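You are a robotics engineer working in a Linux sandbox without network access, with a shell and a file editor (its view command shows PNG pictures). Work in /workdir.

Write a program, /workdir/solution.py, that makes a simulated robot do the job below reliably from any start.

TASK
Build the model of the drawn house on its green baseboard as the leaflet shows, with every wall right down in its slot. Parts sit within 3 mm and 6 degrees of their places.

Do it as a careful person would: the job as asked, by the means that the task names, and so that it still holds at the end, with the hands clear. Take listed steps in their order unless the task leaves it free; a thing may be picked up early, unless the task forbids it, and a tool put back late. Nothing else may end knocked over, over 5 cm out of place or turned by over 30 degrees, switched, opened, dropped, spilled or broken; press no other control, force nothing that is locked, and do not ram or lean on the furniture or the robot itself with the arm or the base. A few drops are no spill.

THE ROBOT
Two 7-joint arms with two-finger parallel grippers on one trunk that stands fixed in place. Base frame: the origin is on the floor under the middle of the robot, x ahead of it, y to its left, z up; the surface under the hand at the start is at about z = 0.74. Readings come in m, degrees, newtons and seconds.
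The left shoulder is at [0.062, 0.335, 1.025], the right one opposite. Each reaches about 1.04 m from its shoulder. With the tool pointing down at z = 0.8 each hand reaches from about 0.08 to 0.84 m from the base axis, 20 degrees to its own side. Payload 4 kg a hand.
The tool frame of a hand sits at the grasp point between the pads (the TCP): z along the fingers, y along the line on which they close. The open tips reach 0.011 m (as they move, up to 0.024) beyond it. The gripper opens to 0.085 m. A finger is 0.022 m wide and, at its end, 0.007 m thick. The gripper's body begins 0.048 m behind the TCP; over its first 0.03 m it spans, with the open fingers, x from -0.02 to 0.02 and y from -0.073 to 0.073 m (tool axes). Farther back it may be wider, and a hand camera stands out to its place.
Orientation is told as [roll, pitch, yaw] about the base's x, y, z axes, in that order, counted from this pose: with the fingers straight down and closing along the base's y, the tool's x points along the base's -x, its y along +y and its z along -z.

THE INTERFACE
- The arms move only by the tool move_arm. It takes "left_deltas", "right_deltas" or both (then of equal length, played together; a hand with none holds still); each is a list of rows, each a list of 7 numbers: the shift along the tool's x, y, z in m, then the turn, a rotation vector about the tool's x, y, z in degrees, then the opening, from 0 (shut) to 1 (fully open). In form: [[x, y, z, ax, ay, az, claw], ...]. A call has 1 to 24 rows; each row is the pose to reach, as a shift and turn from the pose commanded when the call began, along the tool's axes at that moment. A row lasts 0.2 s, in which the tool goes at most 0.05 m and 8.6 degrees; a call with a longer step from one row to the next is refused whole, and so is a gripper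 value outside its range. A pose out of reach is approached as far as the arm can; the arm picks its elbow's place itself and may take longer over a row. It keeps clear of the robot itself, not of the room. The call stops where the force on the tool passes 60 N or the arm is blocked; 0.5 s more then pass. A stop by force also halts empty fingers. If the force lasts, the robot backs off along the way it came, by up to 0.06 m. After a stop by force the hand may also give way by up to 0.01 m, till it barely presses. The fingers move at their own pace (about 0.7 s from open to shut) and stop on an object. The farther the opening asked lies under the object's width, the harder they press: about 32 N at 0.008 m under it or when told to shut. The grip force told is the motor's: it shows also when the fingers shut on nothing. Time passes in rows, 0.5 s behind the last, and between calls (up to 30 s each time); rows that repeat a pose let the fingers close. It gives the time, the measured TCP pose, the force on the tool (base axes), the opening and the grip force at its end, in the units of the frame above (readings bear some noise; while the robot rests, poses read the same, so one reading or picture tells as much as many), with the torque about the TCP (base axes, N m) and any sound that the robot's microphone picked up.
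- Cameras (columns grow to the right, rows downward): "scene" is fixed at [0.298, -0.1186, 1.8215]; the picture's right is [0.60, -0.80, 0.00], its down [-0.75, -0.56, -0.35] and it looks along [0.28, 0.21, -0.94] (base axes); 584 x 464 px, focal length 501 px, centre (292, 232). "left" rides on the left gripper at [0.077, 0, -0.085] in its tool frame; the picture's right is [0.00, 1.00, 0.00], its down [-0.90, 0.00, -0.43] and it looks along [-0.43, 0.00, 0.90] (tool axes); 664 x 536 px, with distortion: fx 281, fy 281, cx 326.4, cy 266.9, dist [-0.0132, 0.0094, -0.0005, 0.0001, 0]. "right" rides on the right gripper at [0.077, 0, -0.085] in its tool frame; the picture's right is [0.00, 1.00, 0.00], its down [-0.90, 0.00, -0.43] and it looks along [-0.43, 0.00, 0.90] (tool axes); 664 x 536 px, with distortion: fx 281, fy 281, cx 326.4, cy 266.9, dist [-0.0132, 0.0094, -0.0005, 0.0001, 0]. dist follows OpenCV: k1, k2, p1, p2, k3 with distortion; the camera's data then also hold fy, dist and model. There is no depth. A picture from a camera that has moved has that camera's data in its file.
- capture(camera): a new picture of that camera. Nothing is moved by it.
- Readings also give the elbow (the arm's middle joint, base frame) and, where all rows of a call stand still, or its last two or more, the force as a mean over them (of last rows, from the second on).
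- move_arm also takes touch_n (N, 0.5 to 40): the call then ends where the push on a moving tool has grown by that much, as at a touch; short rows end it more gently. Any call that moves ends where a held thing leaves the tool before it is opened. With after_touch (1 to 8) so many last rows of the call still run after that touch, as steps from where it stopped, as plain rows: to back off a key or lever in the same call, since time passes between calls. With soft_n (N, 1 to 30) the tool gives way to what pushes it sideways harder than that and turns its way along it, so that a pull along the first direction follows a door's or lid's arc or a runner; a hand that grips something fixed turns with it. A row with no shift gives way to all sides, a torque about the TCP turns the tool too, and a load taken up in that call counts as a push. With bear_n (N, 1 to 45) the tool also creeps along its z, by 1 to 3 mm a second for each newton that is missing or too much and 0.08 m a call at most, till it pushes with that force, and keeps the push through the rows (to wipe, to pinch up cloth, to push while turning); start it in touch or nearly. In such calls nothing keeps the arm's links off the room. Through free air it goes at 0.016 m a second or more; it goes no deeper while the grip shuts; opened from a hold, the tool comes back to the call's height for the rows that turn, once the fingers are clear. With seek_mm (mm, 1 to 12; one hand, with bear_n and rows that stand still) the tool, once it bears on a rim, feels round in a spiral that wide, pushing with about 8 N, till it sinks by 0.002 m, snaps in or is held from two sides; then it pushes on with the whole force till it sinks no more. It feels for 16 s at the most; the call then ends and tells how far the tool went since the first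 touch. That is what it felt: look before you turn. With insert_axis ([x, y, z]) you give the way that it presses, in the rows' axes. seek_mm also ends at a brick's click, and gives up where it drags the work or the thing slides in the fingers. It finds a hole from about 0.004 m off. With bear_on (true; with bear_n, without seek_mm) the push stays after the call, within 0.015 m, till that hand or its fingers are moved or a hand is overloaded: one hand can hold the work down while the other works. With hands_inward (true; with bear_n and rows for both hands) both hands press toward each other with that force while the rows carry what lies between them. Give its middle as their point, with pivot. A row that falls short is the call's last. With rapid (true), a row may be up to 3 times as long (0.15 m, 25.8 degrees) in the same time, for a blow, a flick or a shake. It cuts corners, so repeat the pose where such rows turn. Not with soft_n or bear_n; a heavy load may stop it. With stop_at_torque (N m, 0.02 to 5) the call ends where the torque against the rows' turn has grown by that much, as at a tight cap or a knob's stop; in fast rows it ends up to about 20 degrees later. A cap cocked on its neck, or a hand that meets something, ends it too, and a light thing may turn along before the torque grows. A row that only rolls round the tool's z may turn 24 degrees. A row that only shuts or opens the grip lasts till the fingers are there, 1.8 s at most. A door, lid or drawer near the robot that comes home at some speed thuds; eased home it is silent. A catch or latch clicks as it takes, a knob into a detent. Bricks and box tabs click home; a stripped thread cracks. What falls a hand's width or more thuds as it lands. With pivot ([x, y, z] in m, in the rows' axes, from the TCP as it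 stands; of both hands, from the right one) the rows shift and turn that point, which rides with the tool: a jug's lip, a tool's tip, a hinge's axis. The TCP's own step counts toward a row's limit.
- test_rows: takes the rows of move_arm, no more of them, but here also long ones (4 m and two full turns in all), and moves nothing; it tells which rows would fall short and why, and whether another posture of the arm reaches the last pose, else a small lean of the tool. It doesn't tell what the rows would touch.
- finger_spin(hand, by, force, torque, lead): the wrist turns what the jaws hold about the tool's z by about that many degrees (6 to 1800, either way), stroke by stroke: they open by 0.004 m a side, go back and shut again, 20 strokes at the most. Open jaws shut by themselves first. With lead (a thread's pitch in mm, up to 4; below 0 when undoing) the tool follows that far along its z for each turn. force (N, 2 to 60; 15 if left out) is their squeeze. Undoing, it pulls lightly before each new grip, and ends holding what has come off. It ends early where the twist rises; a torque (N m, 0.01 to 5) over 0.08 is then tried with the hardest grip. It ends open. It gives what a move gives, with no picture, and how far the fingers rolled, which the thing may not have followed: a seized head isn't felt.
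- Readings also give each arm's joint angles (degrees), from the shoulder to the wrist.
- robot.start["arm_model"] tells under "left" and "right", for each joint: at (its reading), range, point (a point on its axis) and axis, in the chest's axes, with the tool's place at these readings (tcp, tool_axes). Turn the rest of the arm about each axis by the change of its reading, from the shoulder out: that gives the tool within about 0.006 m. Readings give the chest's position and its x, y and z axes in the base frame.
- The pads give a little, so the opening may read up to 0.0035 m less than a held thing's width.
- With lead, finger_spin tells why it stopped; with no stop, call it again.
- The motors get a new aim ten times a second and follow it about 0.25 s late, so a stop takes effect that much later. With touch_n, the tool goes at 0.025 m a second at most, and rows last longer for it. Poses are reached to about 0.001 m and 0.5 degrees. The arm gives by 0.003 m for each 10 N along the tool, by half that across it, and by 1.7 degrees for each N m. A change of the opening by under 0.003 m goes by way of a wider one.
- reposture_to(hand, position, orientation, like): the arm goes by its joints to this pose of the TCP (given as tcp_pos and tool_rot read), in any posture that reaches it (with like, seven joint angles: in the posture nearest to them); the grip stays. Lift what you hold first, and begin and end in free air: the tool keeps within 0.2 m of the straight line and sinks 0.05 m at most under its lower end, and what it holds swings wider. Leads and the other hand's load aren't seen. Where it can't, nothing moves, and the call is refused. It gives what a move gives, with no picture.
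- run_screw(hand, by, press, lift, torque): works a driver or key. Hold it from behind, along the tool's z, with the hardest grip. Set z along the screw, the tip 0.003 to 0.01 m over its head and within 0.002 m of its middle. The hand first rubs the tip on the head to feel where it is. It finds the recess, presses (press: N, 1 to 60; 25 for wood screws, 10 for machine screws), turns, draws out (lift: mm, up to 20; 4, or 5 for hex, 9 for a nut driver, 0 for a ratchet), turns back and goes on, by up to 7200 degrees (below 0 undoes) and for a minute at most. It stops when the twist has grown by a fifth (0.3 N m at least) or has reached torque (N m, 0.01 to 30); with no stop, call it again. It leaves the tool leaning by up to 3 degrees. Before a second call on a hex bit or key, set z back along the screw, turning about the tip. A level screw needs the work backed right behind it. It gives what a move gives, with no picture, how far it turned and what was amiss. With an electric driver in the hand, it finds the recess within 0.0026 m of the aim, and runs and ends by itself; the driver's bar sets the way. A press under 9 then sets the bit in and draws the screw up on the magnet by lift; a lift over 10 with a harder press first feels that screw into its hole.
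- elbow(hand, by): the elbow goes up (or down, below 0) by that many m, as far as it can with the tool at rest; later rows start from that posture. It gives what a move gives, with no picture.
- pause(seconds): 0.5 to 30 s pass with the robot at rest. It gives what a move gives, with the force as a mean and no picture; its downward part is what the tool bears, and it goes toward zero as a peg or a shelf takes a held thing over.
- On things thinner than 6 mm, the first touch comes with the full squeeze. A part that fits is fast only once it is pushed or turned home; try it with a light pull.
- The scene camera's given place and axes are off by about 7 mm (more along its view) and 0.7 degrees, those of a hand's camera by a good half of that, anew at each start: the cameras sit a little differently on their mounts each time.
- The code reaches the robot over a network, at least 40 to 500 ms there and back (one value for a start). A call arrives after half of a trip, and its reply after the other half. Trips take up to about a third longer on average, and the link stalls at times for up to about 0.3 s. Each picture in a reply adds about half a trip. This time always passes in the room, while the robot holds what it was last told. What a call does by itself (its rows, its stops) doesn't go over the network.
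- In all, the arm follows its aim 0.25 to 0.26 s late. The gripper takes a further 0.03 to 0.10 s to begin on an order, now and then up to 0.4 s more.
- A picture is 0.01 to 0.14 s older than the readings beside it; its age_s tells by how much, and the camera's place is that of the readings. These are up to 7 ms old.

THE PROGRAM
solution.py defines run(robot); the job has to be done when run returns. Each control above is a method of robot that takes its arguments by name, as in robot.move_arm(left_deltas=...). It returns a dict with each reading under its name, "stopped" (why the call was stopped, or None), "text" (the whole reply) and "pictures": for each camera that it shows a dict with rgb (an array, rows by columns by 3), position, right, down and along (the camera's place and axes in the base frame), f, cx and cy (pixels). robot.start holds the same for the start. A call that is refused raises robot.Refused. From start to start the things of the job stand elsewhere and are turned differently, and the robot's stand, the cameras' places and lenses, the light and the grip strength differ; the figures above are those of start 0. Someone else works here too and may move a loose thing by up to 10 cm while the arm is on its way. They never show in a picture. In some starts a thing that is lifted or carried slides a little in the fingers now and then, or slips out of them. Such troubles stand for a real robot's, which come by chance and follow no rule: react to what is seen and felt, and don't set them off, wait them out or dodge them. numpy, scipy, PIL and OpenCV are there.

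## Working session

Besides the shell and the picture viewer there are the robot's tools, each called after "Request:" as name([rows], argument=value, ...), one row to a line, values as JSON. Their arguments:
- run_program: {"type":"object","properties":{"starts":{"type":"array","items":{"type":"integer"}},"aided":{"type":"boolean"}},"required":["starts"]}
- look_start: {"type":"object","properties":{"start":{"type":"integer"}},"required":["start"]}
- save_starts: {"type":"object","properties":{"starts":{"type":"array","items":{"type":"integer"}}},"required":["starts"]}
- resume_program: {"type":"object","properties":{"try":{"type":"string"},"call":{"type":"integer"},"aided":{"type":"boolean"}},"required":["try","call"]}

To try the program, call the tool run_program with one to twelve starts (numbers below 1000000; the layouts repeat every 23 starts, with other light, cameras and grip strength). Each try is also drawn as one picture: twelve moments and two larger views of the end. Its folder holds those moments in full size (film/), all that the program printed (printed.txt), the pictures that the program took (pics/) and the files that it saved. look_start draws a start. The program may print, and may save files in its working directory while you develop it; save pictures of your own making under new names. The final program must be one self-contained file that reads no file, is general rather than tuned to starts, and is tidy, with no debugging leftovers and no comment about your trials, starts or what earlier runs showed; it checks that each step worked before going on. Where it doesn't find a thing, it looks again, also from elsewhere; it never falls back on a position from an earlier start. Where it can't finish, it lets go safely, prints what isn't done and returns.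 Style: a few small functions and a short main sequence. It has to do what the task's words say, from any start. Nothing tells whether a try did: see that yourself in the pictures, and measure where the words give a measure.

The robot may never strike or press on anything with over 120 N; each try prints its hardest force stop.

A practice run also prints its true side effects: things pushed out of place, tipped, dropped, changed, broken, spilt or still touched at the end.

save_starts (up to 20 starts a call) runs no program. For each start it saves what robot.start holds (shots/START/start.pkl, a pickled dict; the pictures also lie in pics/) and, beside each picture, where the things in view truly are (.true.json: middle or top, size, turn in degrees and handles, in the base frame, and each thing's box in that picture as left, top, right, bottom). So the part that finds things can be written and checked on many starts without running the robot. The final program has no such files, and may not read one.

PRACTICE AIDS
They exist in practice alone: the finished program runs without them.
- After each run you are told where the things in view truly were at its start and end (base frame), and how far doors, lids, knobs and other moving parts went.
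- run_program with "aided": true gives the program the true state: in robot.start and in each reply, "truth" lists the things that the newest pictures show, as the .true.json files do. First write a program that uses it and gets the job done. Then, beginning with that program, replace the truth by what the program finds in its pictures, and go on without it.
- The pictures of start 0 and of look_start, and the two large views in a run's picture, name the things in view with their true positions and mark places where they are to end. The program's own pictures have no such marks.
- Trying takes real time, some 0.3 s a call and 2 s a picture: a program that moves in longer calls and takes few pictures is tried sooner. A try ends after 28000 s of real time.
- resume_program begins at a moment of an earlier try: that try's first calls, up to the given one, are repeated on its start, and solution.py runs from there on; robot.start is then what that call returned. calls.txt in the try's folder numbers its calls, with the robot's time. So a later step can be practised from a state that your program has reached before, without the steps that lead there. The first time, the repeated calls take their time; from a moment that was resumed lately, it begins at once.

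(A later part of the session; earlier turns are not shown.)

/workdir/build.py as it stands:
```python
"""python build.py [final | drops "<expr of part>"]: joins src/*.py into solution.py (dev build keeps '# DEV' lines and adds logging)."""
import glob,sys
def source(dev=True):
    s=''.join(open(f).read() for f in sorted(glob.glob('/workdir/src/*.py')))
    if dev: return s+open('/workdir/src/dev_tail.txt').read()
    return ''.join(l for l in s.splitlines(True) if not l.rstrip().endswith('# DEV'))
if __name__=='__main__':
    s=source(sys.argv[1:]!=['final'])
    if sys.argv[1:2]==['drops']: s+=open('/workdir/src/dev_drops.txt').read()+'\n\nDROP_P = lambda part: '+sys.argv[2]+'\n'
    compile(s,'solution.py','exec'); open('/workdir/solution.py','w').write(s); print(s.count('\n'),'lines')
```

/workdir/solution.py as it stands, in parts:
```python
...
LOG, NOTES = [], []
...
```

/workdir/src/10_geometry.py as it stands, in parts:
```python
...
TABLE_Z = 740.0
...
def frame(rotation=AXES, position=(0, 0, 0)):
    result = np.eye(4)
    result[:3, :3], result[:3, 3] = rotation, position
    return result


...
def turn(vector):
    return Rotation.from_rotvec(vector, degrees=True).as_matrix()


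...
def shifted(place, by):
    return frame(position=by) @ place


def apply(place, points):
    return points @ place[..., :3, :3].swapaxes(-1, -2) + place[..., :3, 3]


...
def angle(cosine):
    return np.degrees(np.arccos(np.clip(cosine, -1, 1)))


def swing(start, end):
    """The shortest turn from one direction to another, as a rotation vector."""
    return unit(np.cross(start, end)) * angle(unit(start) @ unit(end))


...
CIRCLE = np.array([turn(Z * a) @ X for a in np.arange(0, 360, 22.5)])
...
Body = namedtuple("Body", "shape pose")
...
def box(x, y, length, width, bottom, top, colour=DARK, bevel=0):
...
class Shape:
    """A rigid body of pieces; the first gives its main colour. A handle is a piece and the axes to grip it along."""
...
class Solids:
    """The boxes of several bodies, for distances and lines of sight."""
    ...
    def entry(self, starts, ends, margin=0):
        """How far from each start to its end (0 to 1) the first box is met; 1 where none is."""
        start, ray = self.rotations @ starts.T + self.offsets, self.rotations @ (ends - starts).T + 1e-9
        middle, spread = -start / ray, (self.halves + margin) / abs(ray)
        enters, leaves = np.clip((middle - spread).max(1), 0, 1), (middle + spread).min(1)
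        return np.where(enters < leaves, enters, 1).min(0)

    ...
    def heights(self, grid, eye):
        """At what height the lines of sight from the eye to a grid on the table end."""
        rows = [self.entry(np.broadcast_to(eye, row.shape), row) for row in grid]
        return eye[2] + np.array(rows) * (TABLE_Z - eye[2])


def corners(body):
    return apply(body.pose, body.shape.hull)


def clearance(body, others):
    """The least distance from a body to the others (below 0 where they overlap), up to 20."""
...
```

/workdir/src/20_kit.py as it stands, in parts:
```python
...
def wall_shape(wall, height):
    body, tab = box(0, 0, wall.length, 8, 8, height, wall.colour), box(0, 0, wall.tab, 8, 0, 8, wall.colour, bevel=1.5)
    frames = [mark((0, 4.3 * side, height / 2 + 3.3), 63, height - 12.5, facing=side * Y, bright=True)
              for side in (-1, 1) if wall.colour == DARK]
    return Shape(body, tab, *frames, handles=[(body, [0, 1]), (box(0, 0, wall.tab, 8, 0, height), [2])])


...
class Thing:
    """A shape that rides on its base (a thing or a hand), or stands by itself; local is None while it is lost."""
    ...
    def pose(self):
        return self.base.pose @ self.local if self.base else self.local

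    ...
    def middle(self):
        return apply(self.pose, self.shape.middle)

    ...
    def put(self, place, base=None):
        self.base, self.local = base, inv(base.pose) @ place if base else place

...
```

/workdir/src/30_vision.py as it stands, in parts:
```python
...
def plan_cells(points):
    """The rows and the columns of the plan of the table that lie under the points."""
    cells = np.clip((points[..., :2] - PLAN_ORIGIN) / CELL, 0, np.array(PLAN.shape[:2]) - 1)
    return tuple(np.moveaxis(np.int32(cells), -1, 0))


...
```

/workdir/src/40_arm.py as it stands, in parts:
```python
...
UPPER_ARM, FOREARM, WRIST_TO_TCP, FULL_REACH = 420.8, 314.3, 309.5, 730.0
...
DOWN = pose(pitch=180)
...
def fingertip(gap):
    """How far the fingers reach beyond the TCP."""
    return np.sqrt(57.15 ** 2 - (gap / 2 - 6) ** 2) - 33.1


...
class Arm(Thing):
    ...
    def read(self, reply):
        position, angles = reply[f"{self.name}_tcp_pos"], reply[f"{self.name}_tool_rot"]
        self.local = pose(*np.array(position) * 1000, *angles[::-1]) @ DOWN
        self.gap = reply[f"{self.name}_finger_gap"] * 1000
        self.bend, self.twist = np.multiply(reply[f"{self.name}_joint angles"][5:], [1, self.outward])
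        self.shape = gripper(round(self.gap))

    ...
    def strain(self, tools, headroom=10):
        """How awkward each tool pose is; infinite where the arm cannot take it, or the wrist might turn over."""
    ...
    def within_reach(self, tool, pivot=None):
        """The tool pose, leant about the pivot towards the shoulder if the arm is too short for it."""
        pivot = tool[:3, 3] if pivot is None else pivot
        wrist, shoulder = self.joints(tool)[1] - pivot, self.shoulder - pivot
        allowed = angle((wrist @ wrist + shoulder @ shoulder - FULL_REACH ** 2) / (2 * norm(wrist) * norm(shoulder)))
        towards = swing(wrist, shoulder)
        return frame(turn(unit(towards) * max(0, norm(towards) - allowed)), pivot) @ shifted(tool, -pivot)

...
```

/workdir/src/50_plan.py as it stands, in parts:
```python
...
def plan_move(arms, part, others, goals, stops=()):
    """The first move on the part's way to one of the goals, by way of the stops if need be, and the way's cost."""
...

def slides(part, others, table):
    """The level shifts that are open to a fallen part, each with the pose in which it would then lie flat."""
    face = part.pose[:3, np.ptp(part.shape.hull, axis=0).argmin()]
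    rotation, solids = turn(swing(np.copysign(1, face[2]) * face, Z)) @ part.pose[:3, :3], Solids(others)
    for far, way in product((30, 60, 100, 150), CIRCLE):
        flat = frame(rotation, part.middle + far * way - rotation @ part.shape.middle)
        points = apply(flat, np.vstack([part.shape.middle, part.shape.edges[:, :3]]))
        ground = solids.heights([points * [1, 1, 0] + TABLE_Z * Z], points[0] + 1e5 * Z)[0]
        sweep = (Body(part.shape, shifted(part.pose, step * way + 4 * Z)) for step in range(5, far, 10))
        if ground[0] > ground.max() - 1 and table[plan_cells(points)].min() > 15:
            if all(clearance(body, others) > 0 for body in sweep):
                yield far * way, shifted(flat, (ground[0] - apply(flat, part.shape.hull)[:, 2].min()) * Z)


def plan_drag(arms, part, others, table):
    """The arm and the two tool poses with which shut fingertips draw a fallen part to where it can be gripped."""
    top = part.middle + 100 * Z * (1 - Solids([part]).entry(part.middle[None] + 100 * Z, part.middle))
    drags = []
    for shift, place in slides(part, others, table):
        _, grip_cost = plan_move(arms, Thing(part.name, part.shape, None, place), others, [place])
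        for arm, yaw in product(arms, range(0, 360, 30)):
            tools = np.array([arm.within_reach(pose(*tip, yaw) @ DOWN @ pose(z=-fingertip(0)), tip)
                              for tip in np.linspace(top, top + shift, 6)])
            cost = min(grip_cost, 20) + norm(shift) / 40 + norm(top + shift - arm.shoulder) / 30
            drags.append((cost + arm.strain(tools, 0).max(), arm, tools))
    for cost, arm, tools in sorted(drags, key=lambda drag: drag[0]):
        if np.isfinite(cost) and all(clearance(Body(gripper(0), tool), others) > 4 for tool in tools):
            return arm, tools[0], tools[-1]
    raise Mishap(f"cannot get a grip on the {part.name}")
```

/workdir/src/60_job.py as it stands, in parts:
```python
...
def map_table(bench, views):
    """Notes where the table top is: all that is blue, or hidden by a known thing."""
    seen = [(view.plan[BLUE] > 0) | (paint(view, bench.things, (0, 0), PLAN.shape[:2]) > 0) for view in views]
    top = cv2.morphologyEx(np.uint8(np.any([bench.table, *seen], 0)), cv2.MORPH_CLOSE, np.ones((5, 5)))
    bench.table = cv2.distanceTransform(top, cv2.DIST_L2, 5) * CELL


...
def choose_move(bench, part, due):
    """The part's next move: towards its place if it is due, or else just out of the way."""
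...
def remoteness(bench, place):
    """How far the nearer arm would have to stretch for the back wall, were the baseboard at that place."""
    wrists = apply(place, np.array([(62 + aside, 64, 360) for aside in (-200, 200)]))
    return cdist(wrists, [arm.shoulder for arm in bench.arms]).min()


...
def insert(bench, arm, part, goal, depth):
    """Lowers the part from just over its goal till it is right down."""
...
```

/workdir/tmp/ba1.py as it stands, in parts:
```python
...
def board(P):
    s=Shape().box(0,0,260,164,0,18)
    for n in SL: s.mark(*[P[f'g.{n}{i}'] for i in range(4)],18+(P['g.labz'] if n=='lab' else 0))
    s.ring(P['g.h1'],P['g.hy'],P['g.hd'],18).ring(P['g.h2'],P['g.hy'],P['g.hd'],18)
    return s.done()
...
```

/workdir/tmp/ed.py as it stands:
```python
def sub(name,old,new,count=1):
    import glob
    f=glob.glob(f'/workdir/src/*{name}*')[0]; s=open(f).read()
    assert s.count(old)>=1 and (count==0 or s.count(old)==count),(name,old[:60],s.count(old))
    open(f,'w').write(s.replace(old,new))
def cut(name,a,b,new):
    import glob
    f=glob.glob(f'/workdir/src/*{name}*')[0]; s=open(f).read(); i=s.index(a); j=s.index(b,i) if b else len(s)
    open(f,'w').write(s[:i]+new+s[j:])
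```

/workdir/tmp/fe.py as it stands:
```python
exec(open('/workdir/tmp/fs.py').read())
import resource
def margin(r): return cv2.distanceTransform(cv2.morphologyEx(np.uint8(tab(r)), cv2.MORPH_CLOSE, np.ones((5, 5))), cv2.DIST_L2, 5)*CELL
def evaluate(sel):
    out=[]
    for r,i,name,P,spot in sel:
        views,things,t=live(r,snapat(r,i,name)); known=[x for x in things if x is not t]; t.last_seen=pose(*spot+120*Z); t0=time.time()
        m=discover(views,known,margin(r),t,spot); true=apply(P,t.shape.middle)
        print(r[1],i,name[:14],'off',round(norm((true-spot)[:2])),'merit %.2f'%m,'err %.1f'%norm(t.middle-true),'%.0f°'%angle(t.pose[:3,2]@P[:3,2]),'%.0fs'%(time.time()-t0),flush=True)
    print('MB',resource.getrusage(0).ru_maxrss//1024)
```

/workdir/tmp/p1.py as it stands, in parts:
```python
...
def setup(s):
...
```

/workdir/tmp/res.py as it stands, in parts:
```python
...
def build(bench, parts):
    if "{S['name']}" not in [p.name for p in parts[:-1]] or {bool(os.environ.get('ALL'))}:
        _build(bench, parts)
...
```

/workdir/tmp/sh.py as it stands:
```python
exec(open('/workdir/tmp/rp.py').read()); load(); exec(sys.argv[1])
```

View /workdir/runs/014_start57/film.png

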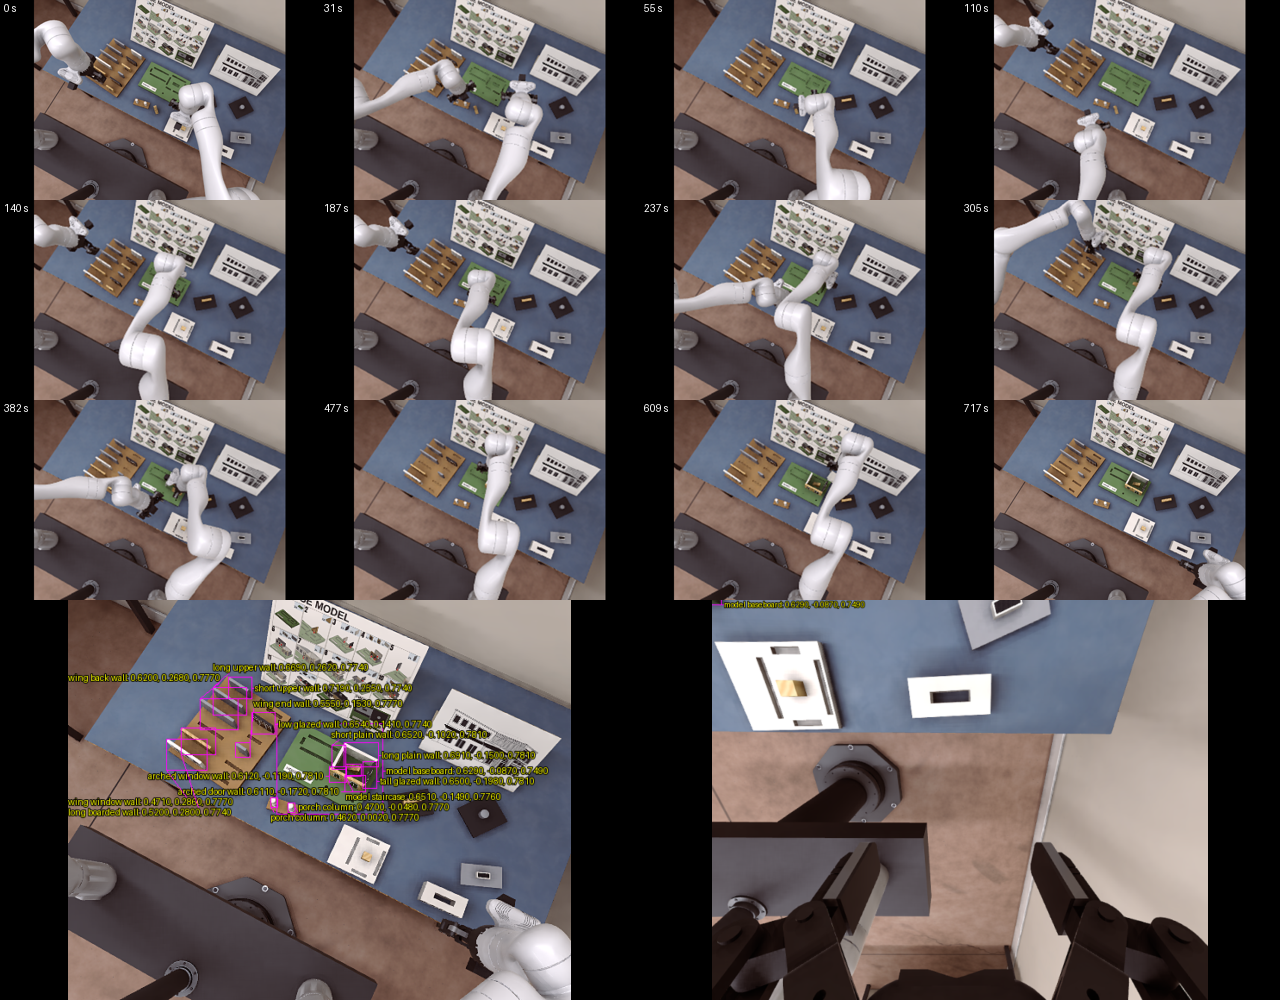

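```bash
cd /workdir && python tmp/res.py 13 59 412 && grep -n "^41[0-3] " runs/013_start59/calls.txt
```

```text
410:410 1024.1 s capture
411:411 1027.2 s move_arm
412:412 1027.5 s capture
413:413 1037.4 s move_arm
```

Request:
resume_program(try="013_start59", call=411, aided=true)

```text
start 59: the program ran to its end; ended at 1179 s after 56 calls; force stops 0; side effects: none; picture: runs/015_start59/film.png
truly, at the start (base frame, m): model baseboard middle [0.705, 0.063, 0.749], turned -90.0 degrees; arched door wall middle [0.681, 0.292, 0.777], turned -86.0 degrees; arched window wall middle [0.531, 0.282, 0.777], turned -86.0 degrees; tall glazed wall middle [0.581, 0.285, 0.777], turned -86.0 degrees; short plain wall middle [0.781, 0.298, 0.777], turned -86.0 degrees; long plain wall middle [0.623, 0.41, 0.777], turned -86.0 degrees; wing end wall middle [0.631, 0.289, 0.777], turned -86.0 degrees; wing back wall middle [0.673, 0.413, 0.777], turned -86.0 degrees; wing window wall middle [0.524, 0.404, 0.777], turned -86.0 degrees; short upper wall middle [0.773, 0.42, 0.774], turned -86.0 degrees; long upper wall middle [0.723, 0.416, 0.774], turned -86.0 degrees; low glazed wall middle [0.731, 0.295, 0.774], turned -86.0 degrees; long boarded wall middle [0.574, 0.407, 0.774], turned -86.0 degrees; porch column middle [0.564, 0.122, 0.777], turned -85.0 degrees; porch column middle [0.568, 0.072, 0.777], turned -85.0 degrees; model staircase middle [0.567, 0.203, 0.766], turned -162.0 degrees
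truly, at the end (base frame, m): model baseboard middle [0.69, 0.063, 0.749], turned -93.0 degrees; arched door wall middle [0.67, -0.021, 0.781], turned 86.0 degrees; arched window wall middle [0.672, 0.032, 0.781], turned -93.0 degrees; tall glazed wall middle [0.708, -0.048, 0.781], turned 177.0 degrees; short plain wall middle [0.713, 0.048, 0.781], turned 177.0 degrees; long plain wall middle [0.751, -0.002, 0.781], turned -93.0 degrees; wing end wall middle [0.729, 0.14, 0.762], turned -4.0 degrees; wing back wall middle [0.756, 0.183, 0.765], turned -76.0 degrees; wing window wall middle [0.705, 0.113, 0.781], turned 87.0 degrees; short upper wall middle [0.773, 0.419, 0.774], turned -87.0 degrees; long upper wall middle [0.723, 0.416, 0.774], turned -87.0 degrees; low glazed wall middle [0.731, 0.297, 0.774], turned -87.0 degrees; long boarded wall middle [0.574, 0.407, 0.774], turned -87.0 degrees; porch column middle [0.589, 0.212, 0.747], turned -126.0 degrees; porch column middle [0.568, 0.037, 0.756], turned 60.0 degrees; model staircase middle [0.711, 0.0, 0.776], turned -93.0 degrees
Trying again: no grip would take the wing back wall to its place
Trying again: cannot get a grip on the wing back wall
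Trying again: cannot get a grip on the wing back wall
Trying again: cannot get a grip on the wing back wall
Trying again: cannot get a grip on the wing back wall
Trying again: cannot get a grip on the wing back wall
Trying again: cannot get a grip on the wing back wall
Giving up: cannot get a grip on the wing back wall
Not in place: wing end wall, wing back wall, left column, right column, wing deck, porch deck, low glazed wall, short upper wall, long boarded wall, long upper wall, wing storey, wing roof, main roof
calls 57 pics 16 cpu 70
```

```bash
cd /workdir; grep -v "relocate baseboard" runs/015_start59/notes.txt | cut -c1-170
```

```text
   8 fallen wing back wall 1.15 [756.02 152.64 767.69] [-0.38 -0.25 27.69] up [0.07 0.97 -0.22]
  16 fallen wing back wall 0.99 [756.10 152.63 767.63] [0.08 -0.01 27.63] up [0.08 0.97 -0.21]
  16 review wing end wall 0.16 [-0.27 0.07 0.00 -4.10 -1.09 0.08]
  16 review low glazed wall 0.68 [-1.06 0.86 -0.18 0.75 -1.21 -0.67]
  16 fallen wing end wall 0.14 [836.56 79.70 759.00] [106.16 -87.38 19.00] up [-0.96 -0.26 0.12]
  16 drag wing back wall left [756.10 152.63 795.47 -180.00 0.00 0.00] [756.10 182.63 795.47 -180.00 0.00 0.00]
  19    >> 1098.00 stopped in row 23 (left hand): touch [0.60 0.20 1.20]
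  19 drag touch [756.70 152.90 798.30 179.90 0.00 -0.16]
  20 drag end [755.90 181.40 793.80 179.80 -0.00 -0.00]
  22 MISHAP no grip would take the wing back wall to its place
  32 fallen wing back wall 1.02 [757.37 183.07 764.63] [1.28 30.44 24.63] up [-0.30 0.95 -0.09]
  40 fallen wing back wall 1.01 [757.19 183.19 764.97] [-0.19 0.12 24.97] up [-0.30 0.95 -0.09]
  40 MISHAP cannot get a grip on the wing back wall
  42 MISHAP cannot get a grip on the wing back wall
  44 MISHAP cannot get a grip on the wing back wall
  46 MISHAP cannot get a grip on the wing back wall
  48 MISHAP cannot get a grip on the wing back wall
  50 MISHAP cannot get a grip on the wing back wall
  52 MISHAP cannot get a grip on the wing back wall
```

```bash
cd /workdir && python tmp/sh.py "
exec(open('tmp/fe.py').read())
r=(15,59); S=snapat(r,40); b,p=offline_bench(r,S); b.table=margin((13,59)); views,things,t=live(r,S)
print([(sh[:2].round().tolist(),round(plan_move(b.arms,Thing('',p.shape,None,pl),b.besides(p),[pl])[1],1)) for sh,pl in slides(p,b.besides(p),b.table)])
tools,widths=grips(p.shape); c=grip_costs(b.arms,p.shape,p.pose[None],tools,widths)[0]
for i in np.flatnonzero(np.isfinite(c)): g=i%len(tools); print(i//len(tools),widths[g],round(c[i],1),round(angle(-(p.pose@tools[g])[2,2])),crowding(p,p.pose,tools[g],widths[g],b.besides(p),False),end=' | ')
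sheet([draw(v,things,t.middle,200,size=600) for v in views[:3]],3,1,'tmp/a.png')
"
```

```text
[]
0 61 7.4 55 inf | 0 61 4.2 55 inf | 0 61 8.1 55 inf | 0 61 3.3 48 inf | 0 61 7.2 48 inf | 0 61 2.6 40 inf | 0 61 2.0 33 inf | 0 61 1.6 25 inf | 0 61 1.4 18 inf | 0 61 2.7 11 inf | 0 61 2.5 11 inf | 0 61 1.3 18 inf | 0 61 1.5 25 inf | 0 61 2.1 33 inf | 0 61 2.7 40 inf | 0 61 3.5 48 inf | 0 61 7.4 48 inf | 0 61 7.8 55 inf | 0 61 4.4 55 inf | 0 61 8.5 55 inf | 
```

View /workdir/tmp/a.png

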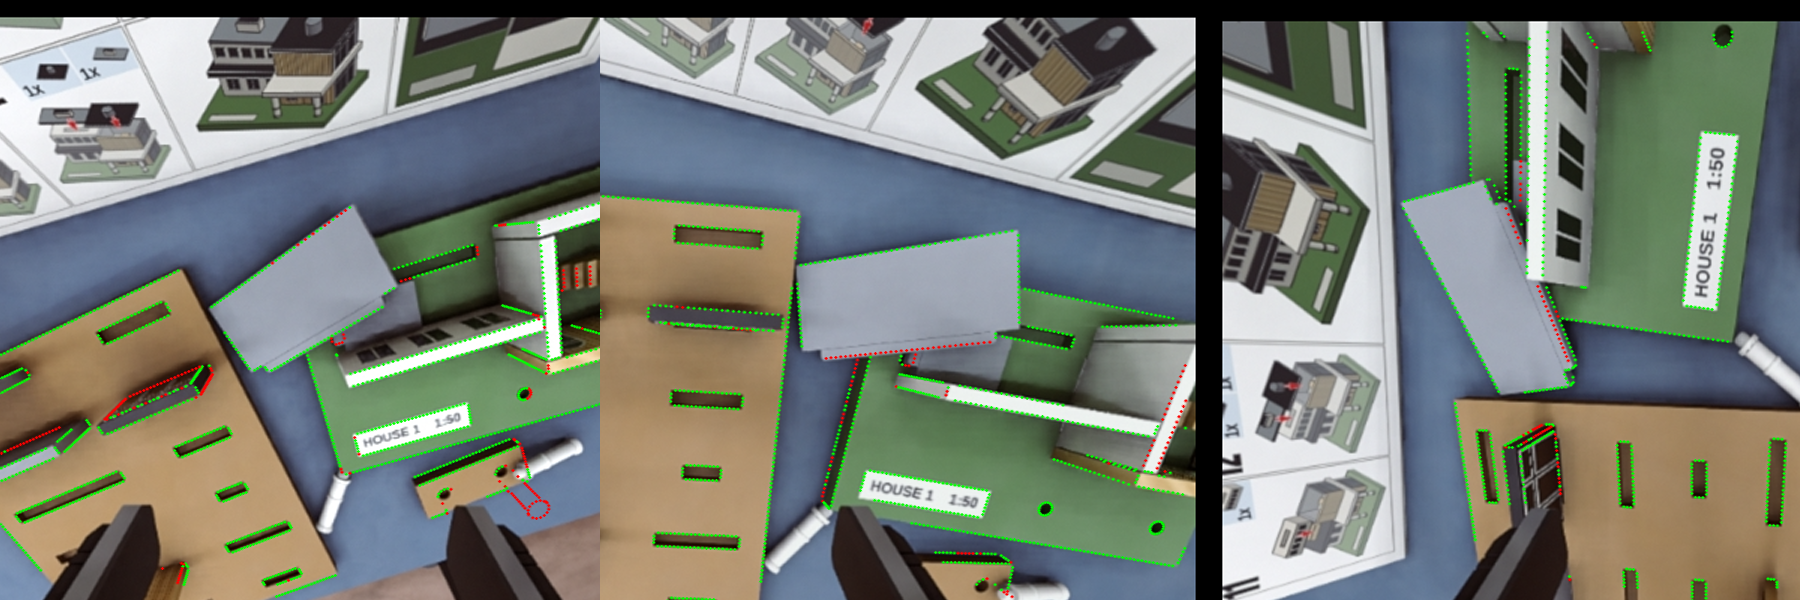

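```bash
cd /workdir && python - <<'E'
import sys; sys.path.insert(0,'tmp')
from ed import *
sub('kit','''    return Shape(body, tab, *frames, handles=[(body, [0, 1]), (box(0, 0, wall.tab, 8, 0, height), [2])])
''','''    ends = [box(side * (wall.tab / 2 - 8), 0, 16, 8, 0, height) for side in (-1, 1) if wall.tab > 60]
    spans = [(span, [2]) for span in (box(0, 0, wall.tab, 8, 0, height), *ends)]
    return Shape(body, tab, *frames, handles=[(body, [0, 1]), *spans])
''')
cut('plan','def slides(','    for cost, arm, tools in sorted(drags','''def slides(part, others, table):
    """The level shifts that are open to a fallen part."""
    for way in CIRCLE:
        for far in range(10, 170, 10):
            body = Body(part.shape, shifted(part.pose, far * way + 4 * Z))
            if clearance(body, others) < 0 or table[plan_cells(corners(body))].min() < 5:
                break
            if far % 30 == 0:
                yield far * way


def grip_cost_after(arms, part, others, shift):
    """How hard a part would be to grip after a shift; infinite if it would not lie flat there."""
    face = part.pose[:3, np.ptp(part.shape.hull, axis=0).argmin()]
    rotation = turn(swing(np.copysign(1, face[2]) * face, Z)) @ part.pose[:3, :3]
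    flat = frame(rotation, part.middle + shift - rotation @ part.shape.middle)
    points = apply(flat, np.vstack([part.shape.middle, part.shape.hull, part.shape.edges[:, :3]]))
    ground = Solids(others).heights([points * [1, 1, 0] + TABLE_Z * Z], points[0] + 1e5 * Z)[0]
    lying = Thing(part.name, part.shape, None, shifted(flat, (ground[0] - points[:, 2].min()) * Z))
    return plan_move(arms, lying, others, [lying.pose])[1] if ground[0] > ground.max() - 1 else np.inf


def plan_drag(arms, part, others, table):
    """The arm and the two tool poses with which shut fingertips draw a fallen part to where it can be gripped."""
    top = part.middle + 100 * Z * (1 - Solids([part]).entry(part.middle[None] + 100 * Z, part.middle))
    drags = []
    for shift in slides(part, others, table):
        cost = min(grip_cost_after(arms, part, others, shift), 20) + norm(shift) / 40
        for arm, yaw in product(arms, range(0, 360, 30)):
            tools = np.array([arm.within_reach(pose(*tip, yaw) @ DOWN @ pose(z=-fingertip(0)), tip)
                              for tip in np.linspace(top, top + shift, 6)])
            drags.append((cost + norm(top + shift - arm.shoulder) / 20 + arm.strain(tools, 0).max(), arm, tools))
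''')
E
python tmp/sh.py "
exec(open('tmp/fe.py').read())
for r,i in (((15,59),40),((13,49),326),((13,57),203),((13,60),74),((15,59),16)):
    S=[x for x in rd(r)[1] if x['i']==i][0]; b,p=offline_bench(r,S); b.table=margin((13,r[1])); t0=time.time(); NOTES.clear()
    if r[1]==59: b.parts[6].put(None)
    m=choose_move(b,p,all(q.in_place for q in b.parts[:b.parts.index(p)]))
    print(r,i,p.name,p.middle,'\n'.join(NOTES),round(time.time()-t0))
    try: a,x,y=plan_drag(b.arms,p,b.besides(p),b.table); print('  drag',a.name,x[:3,3],y[:3,3]-x[:3,3],angle(-x[2,2]),round(time.time()-t0))
    except Mishap as e: print(e)
"; cat tmp/p1.py
```

```text
(15, 59) 40 wing back wall [757.19 183.19 764.97]   -1 plan wing back wall left w 61 final False cost 9.22 lean 10.99 [591.91 528.44 744.00 29.58 -110.40 -110.40] 2
  drag left [757.19 183.19 792.91] [28.89  0.23 -0.03] 0.0 2
(13, 49) 326 wing back wall [712.66 173.48 755.22]  2
  drag left [712.66 173.48 783.28] [ 42.43 -42.43   0.  ] 0.0 3
(13, 57) 203 long plain wall [ 733.48 -146.18  754.01]   -1 plan long plain wall right w 61 final False cost 22.81 lean 52.85 [452.15 -388.54 792.00 46.72 80.93 -46.72] 1
  drag right [ 733.48 -146.18  781.89] [   0. -120.    0.] 0.0 3
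(13, 60) 74 staircase [ 767.29 -162.54  747.92]  1
  drag right [ 767.29 -162.54  779.66] [-42.43 -42.43   0.  ] 0.0 2
(15, 59) 16 wing back wall [756.1  152.63 767.63]   -1 plan wing back wall left w 61 final False cost 15.25 lean 28.16 [544.18 556.00 744.00 69.28 69.28 69.28] 3
  drag left [756.1  152.63 795.47] [-11.48  27.72   0.  ] 0.0 4
import sys; sys.path[:0]=['/workdir','/workdir/tmp']
import build; exec(build.source())
from truth import truth
class Fake:
    def __init__(s,n): s.start=pickle.load(open(f'shots/{n}/start.pkl','rb'))
DET=pickle.load(open('tmp/det.pkl','rb'))
def setup(s):
    b=Bench(Fake(s)); N={t.name:t for t in b.stands+b.parts}; T=truth(s)
    for t in b.lost:
        if (s,t.name) in DET: p=DET[s,t.name]; t.put(pose(p[0,3],p[1,3],740,heading(p[:3,0])))
    x=T['model baseboard']; b.board.put(pose(x[0],x[1],740,x[2]+180*(s in(5,22))))
    x=T['long upper wall']; N['wall rack'].put(pose(x[0],x[1],740,x[2])@pose(61,-75))
    front=min(corners(t)[:,0].min() for t in b.things)-20
    b.table=(PLAN[...,0]>front)&(PLAN[...,0]<b.board.pose[0,3]+130)&(abs(PLAN[...,1])<600)
    return b
if __name__=='__main__':
  for s in eval(sys.argv[1]):
    b=setup(s); line=f'{s:2d}'; t0=time.time()
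    for p in b.parts:
        line+=' '+''.join(w[0] for w in p.name.split())+':'
        if not p.known: line+='?'; p.put(p.seat.pose@p.places[0],p.seat); continue
        for k in range(5):
            try: m=choose_move(b,p)
            except Mishap: line+='FAIL'; p.put(p.seat.pose@p.places[0],p.seat); break
            line+=f"{m.arm.name[0].upper()}{m.width}/{angle(-(p.pose@m.grip)[2,2]):.0f}"
            if k==0: c=NOTES[-1].split('cost ')[1].split()[0]
            p.put(m.place,p.seat if m.final else None)
            if m.final: line+=f'({float(c):.0f})'; break
    print(line,round(time.time()-t0),'s',flush=True)
```

```bash
cd /workdir && python - <<'E'
s=open('tmp/p1.py').read()
s=s.replace('import build; exec(build.source())','import build as builder; exec(builder.source())').replace('b.lost','b.missing')
s=s.replace("<600)\n","<600); map_table(b,[])\n")
s=s[:s.index("if __name__")]+'''if __name__=='__main__':
  for s in eval(sys.argv[1]):
    b=setup(s); out=f'{s:2d}'; t0=time.time()
    far=remoteness(b,b.board.pose)-(FULL_REACH-30)
    if far>22: b.board.put(b.board.pose@pose(y=-min(far,20))); out+='*'
    for p in b.parts:
        line=' '+''.join(w[0] for w in p.name.split())+':'
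        if not p.known: p.put(p.seat.pose@p.places[0],p.seat); continue
        for k in range(5):
            m=choose_move(b,p,True)
            if not m: line+='FAIL'; c=99; p.put(p.seat.pose@p.places[0],p.seat); break
            line+=f"{m.arm.name[0].upper()}{m.width}/{angle(-(p.pose@m.grip)[2,2]):.0f}"
            if k==0: c=NOTES[-1].split('cost ')[1].split()[0]
            p.put(m.place,p.seat if m.final else None)
            if m.final: line+=f'({float(c):.0f})'; break
        if k or float(c)>5: out+=line
    print(out,round(time.time()-t0),'s',flush=True)
'''
open('tmp/p1.py','w').write(s)
E
for k in 0 1; do OMP_NUM_THREADS=1 python tmp/p1.py "range($k,23,2)" > tmp/fe$k.txt 2>&1 & done; wait; sort -n tmp/fe0.txt tmp/fe1.txt
```

```text
 0 wd:R14/45(6) ws:L52/30(6) 1 s
 1 1 s
 2 lpw:L8/45(7) luw:L8/45(8) ws:R52/38(8) wr:R16/38(7) 1 s
 3 1 s
 4 1 s
 5 1 s
 6 1 s
 7* luw:L8/45(5) 1 s
 8* spw:R70/38(7) wbw:L8/38(6) suw:L70/8R8/8(8) luw:L8/0R8/23(8) 2 s
 9 lpw:R8/38(5) suw:L70/8R8/8(8) luw:L8/15R8/23(8) 3 s
10 spw:L70/15R8/8(8) lpw:R8/45(9) wbw:L8/8R8/38(11) lgw:R70/45(8) suw:L70/15R8/15(8) luw:L8/8R8/38(14) 4 s
11 1 s
12* s:L16/0L16/15(6) ws:R52/0L52/8(7) wr:L16/38(5) 2 s
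13* ws:L52/30(5) 1 s
14 1 s
15 1 s
16* lpw:L8/45(8) luw:L8/0R8/38(11) 2 s
17 1 s
18 lpw:R8/38(6) luw:L8/0R8/22(7) 1 s
19* pd:R24/0L24/15(6) luw:L8/30(6) ws:L52/45(7) wr:L16/38(6) 1 s
20* lpw:R8/30(5) luw:L8/0R8/23(10) 1 s
21 1 s
22 wd:R14/30(5) ws:R52/30(6) 1 s
```

```bash
cd /workdir && python build.py drops "0.12 if part.name in GROUND_WALLS else 0.35"
```

```text
1584 lines
```

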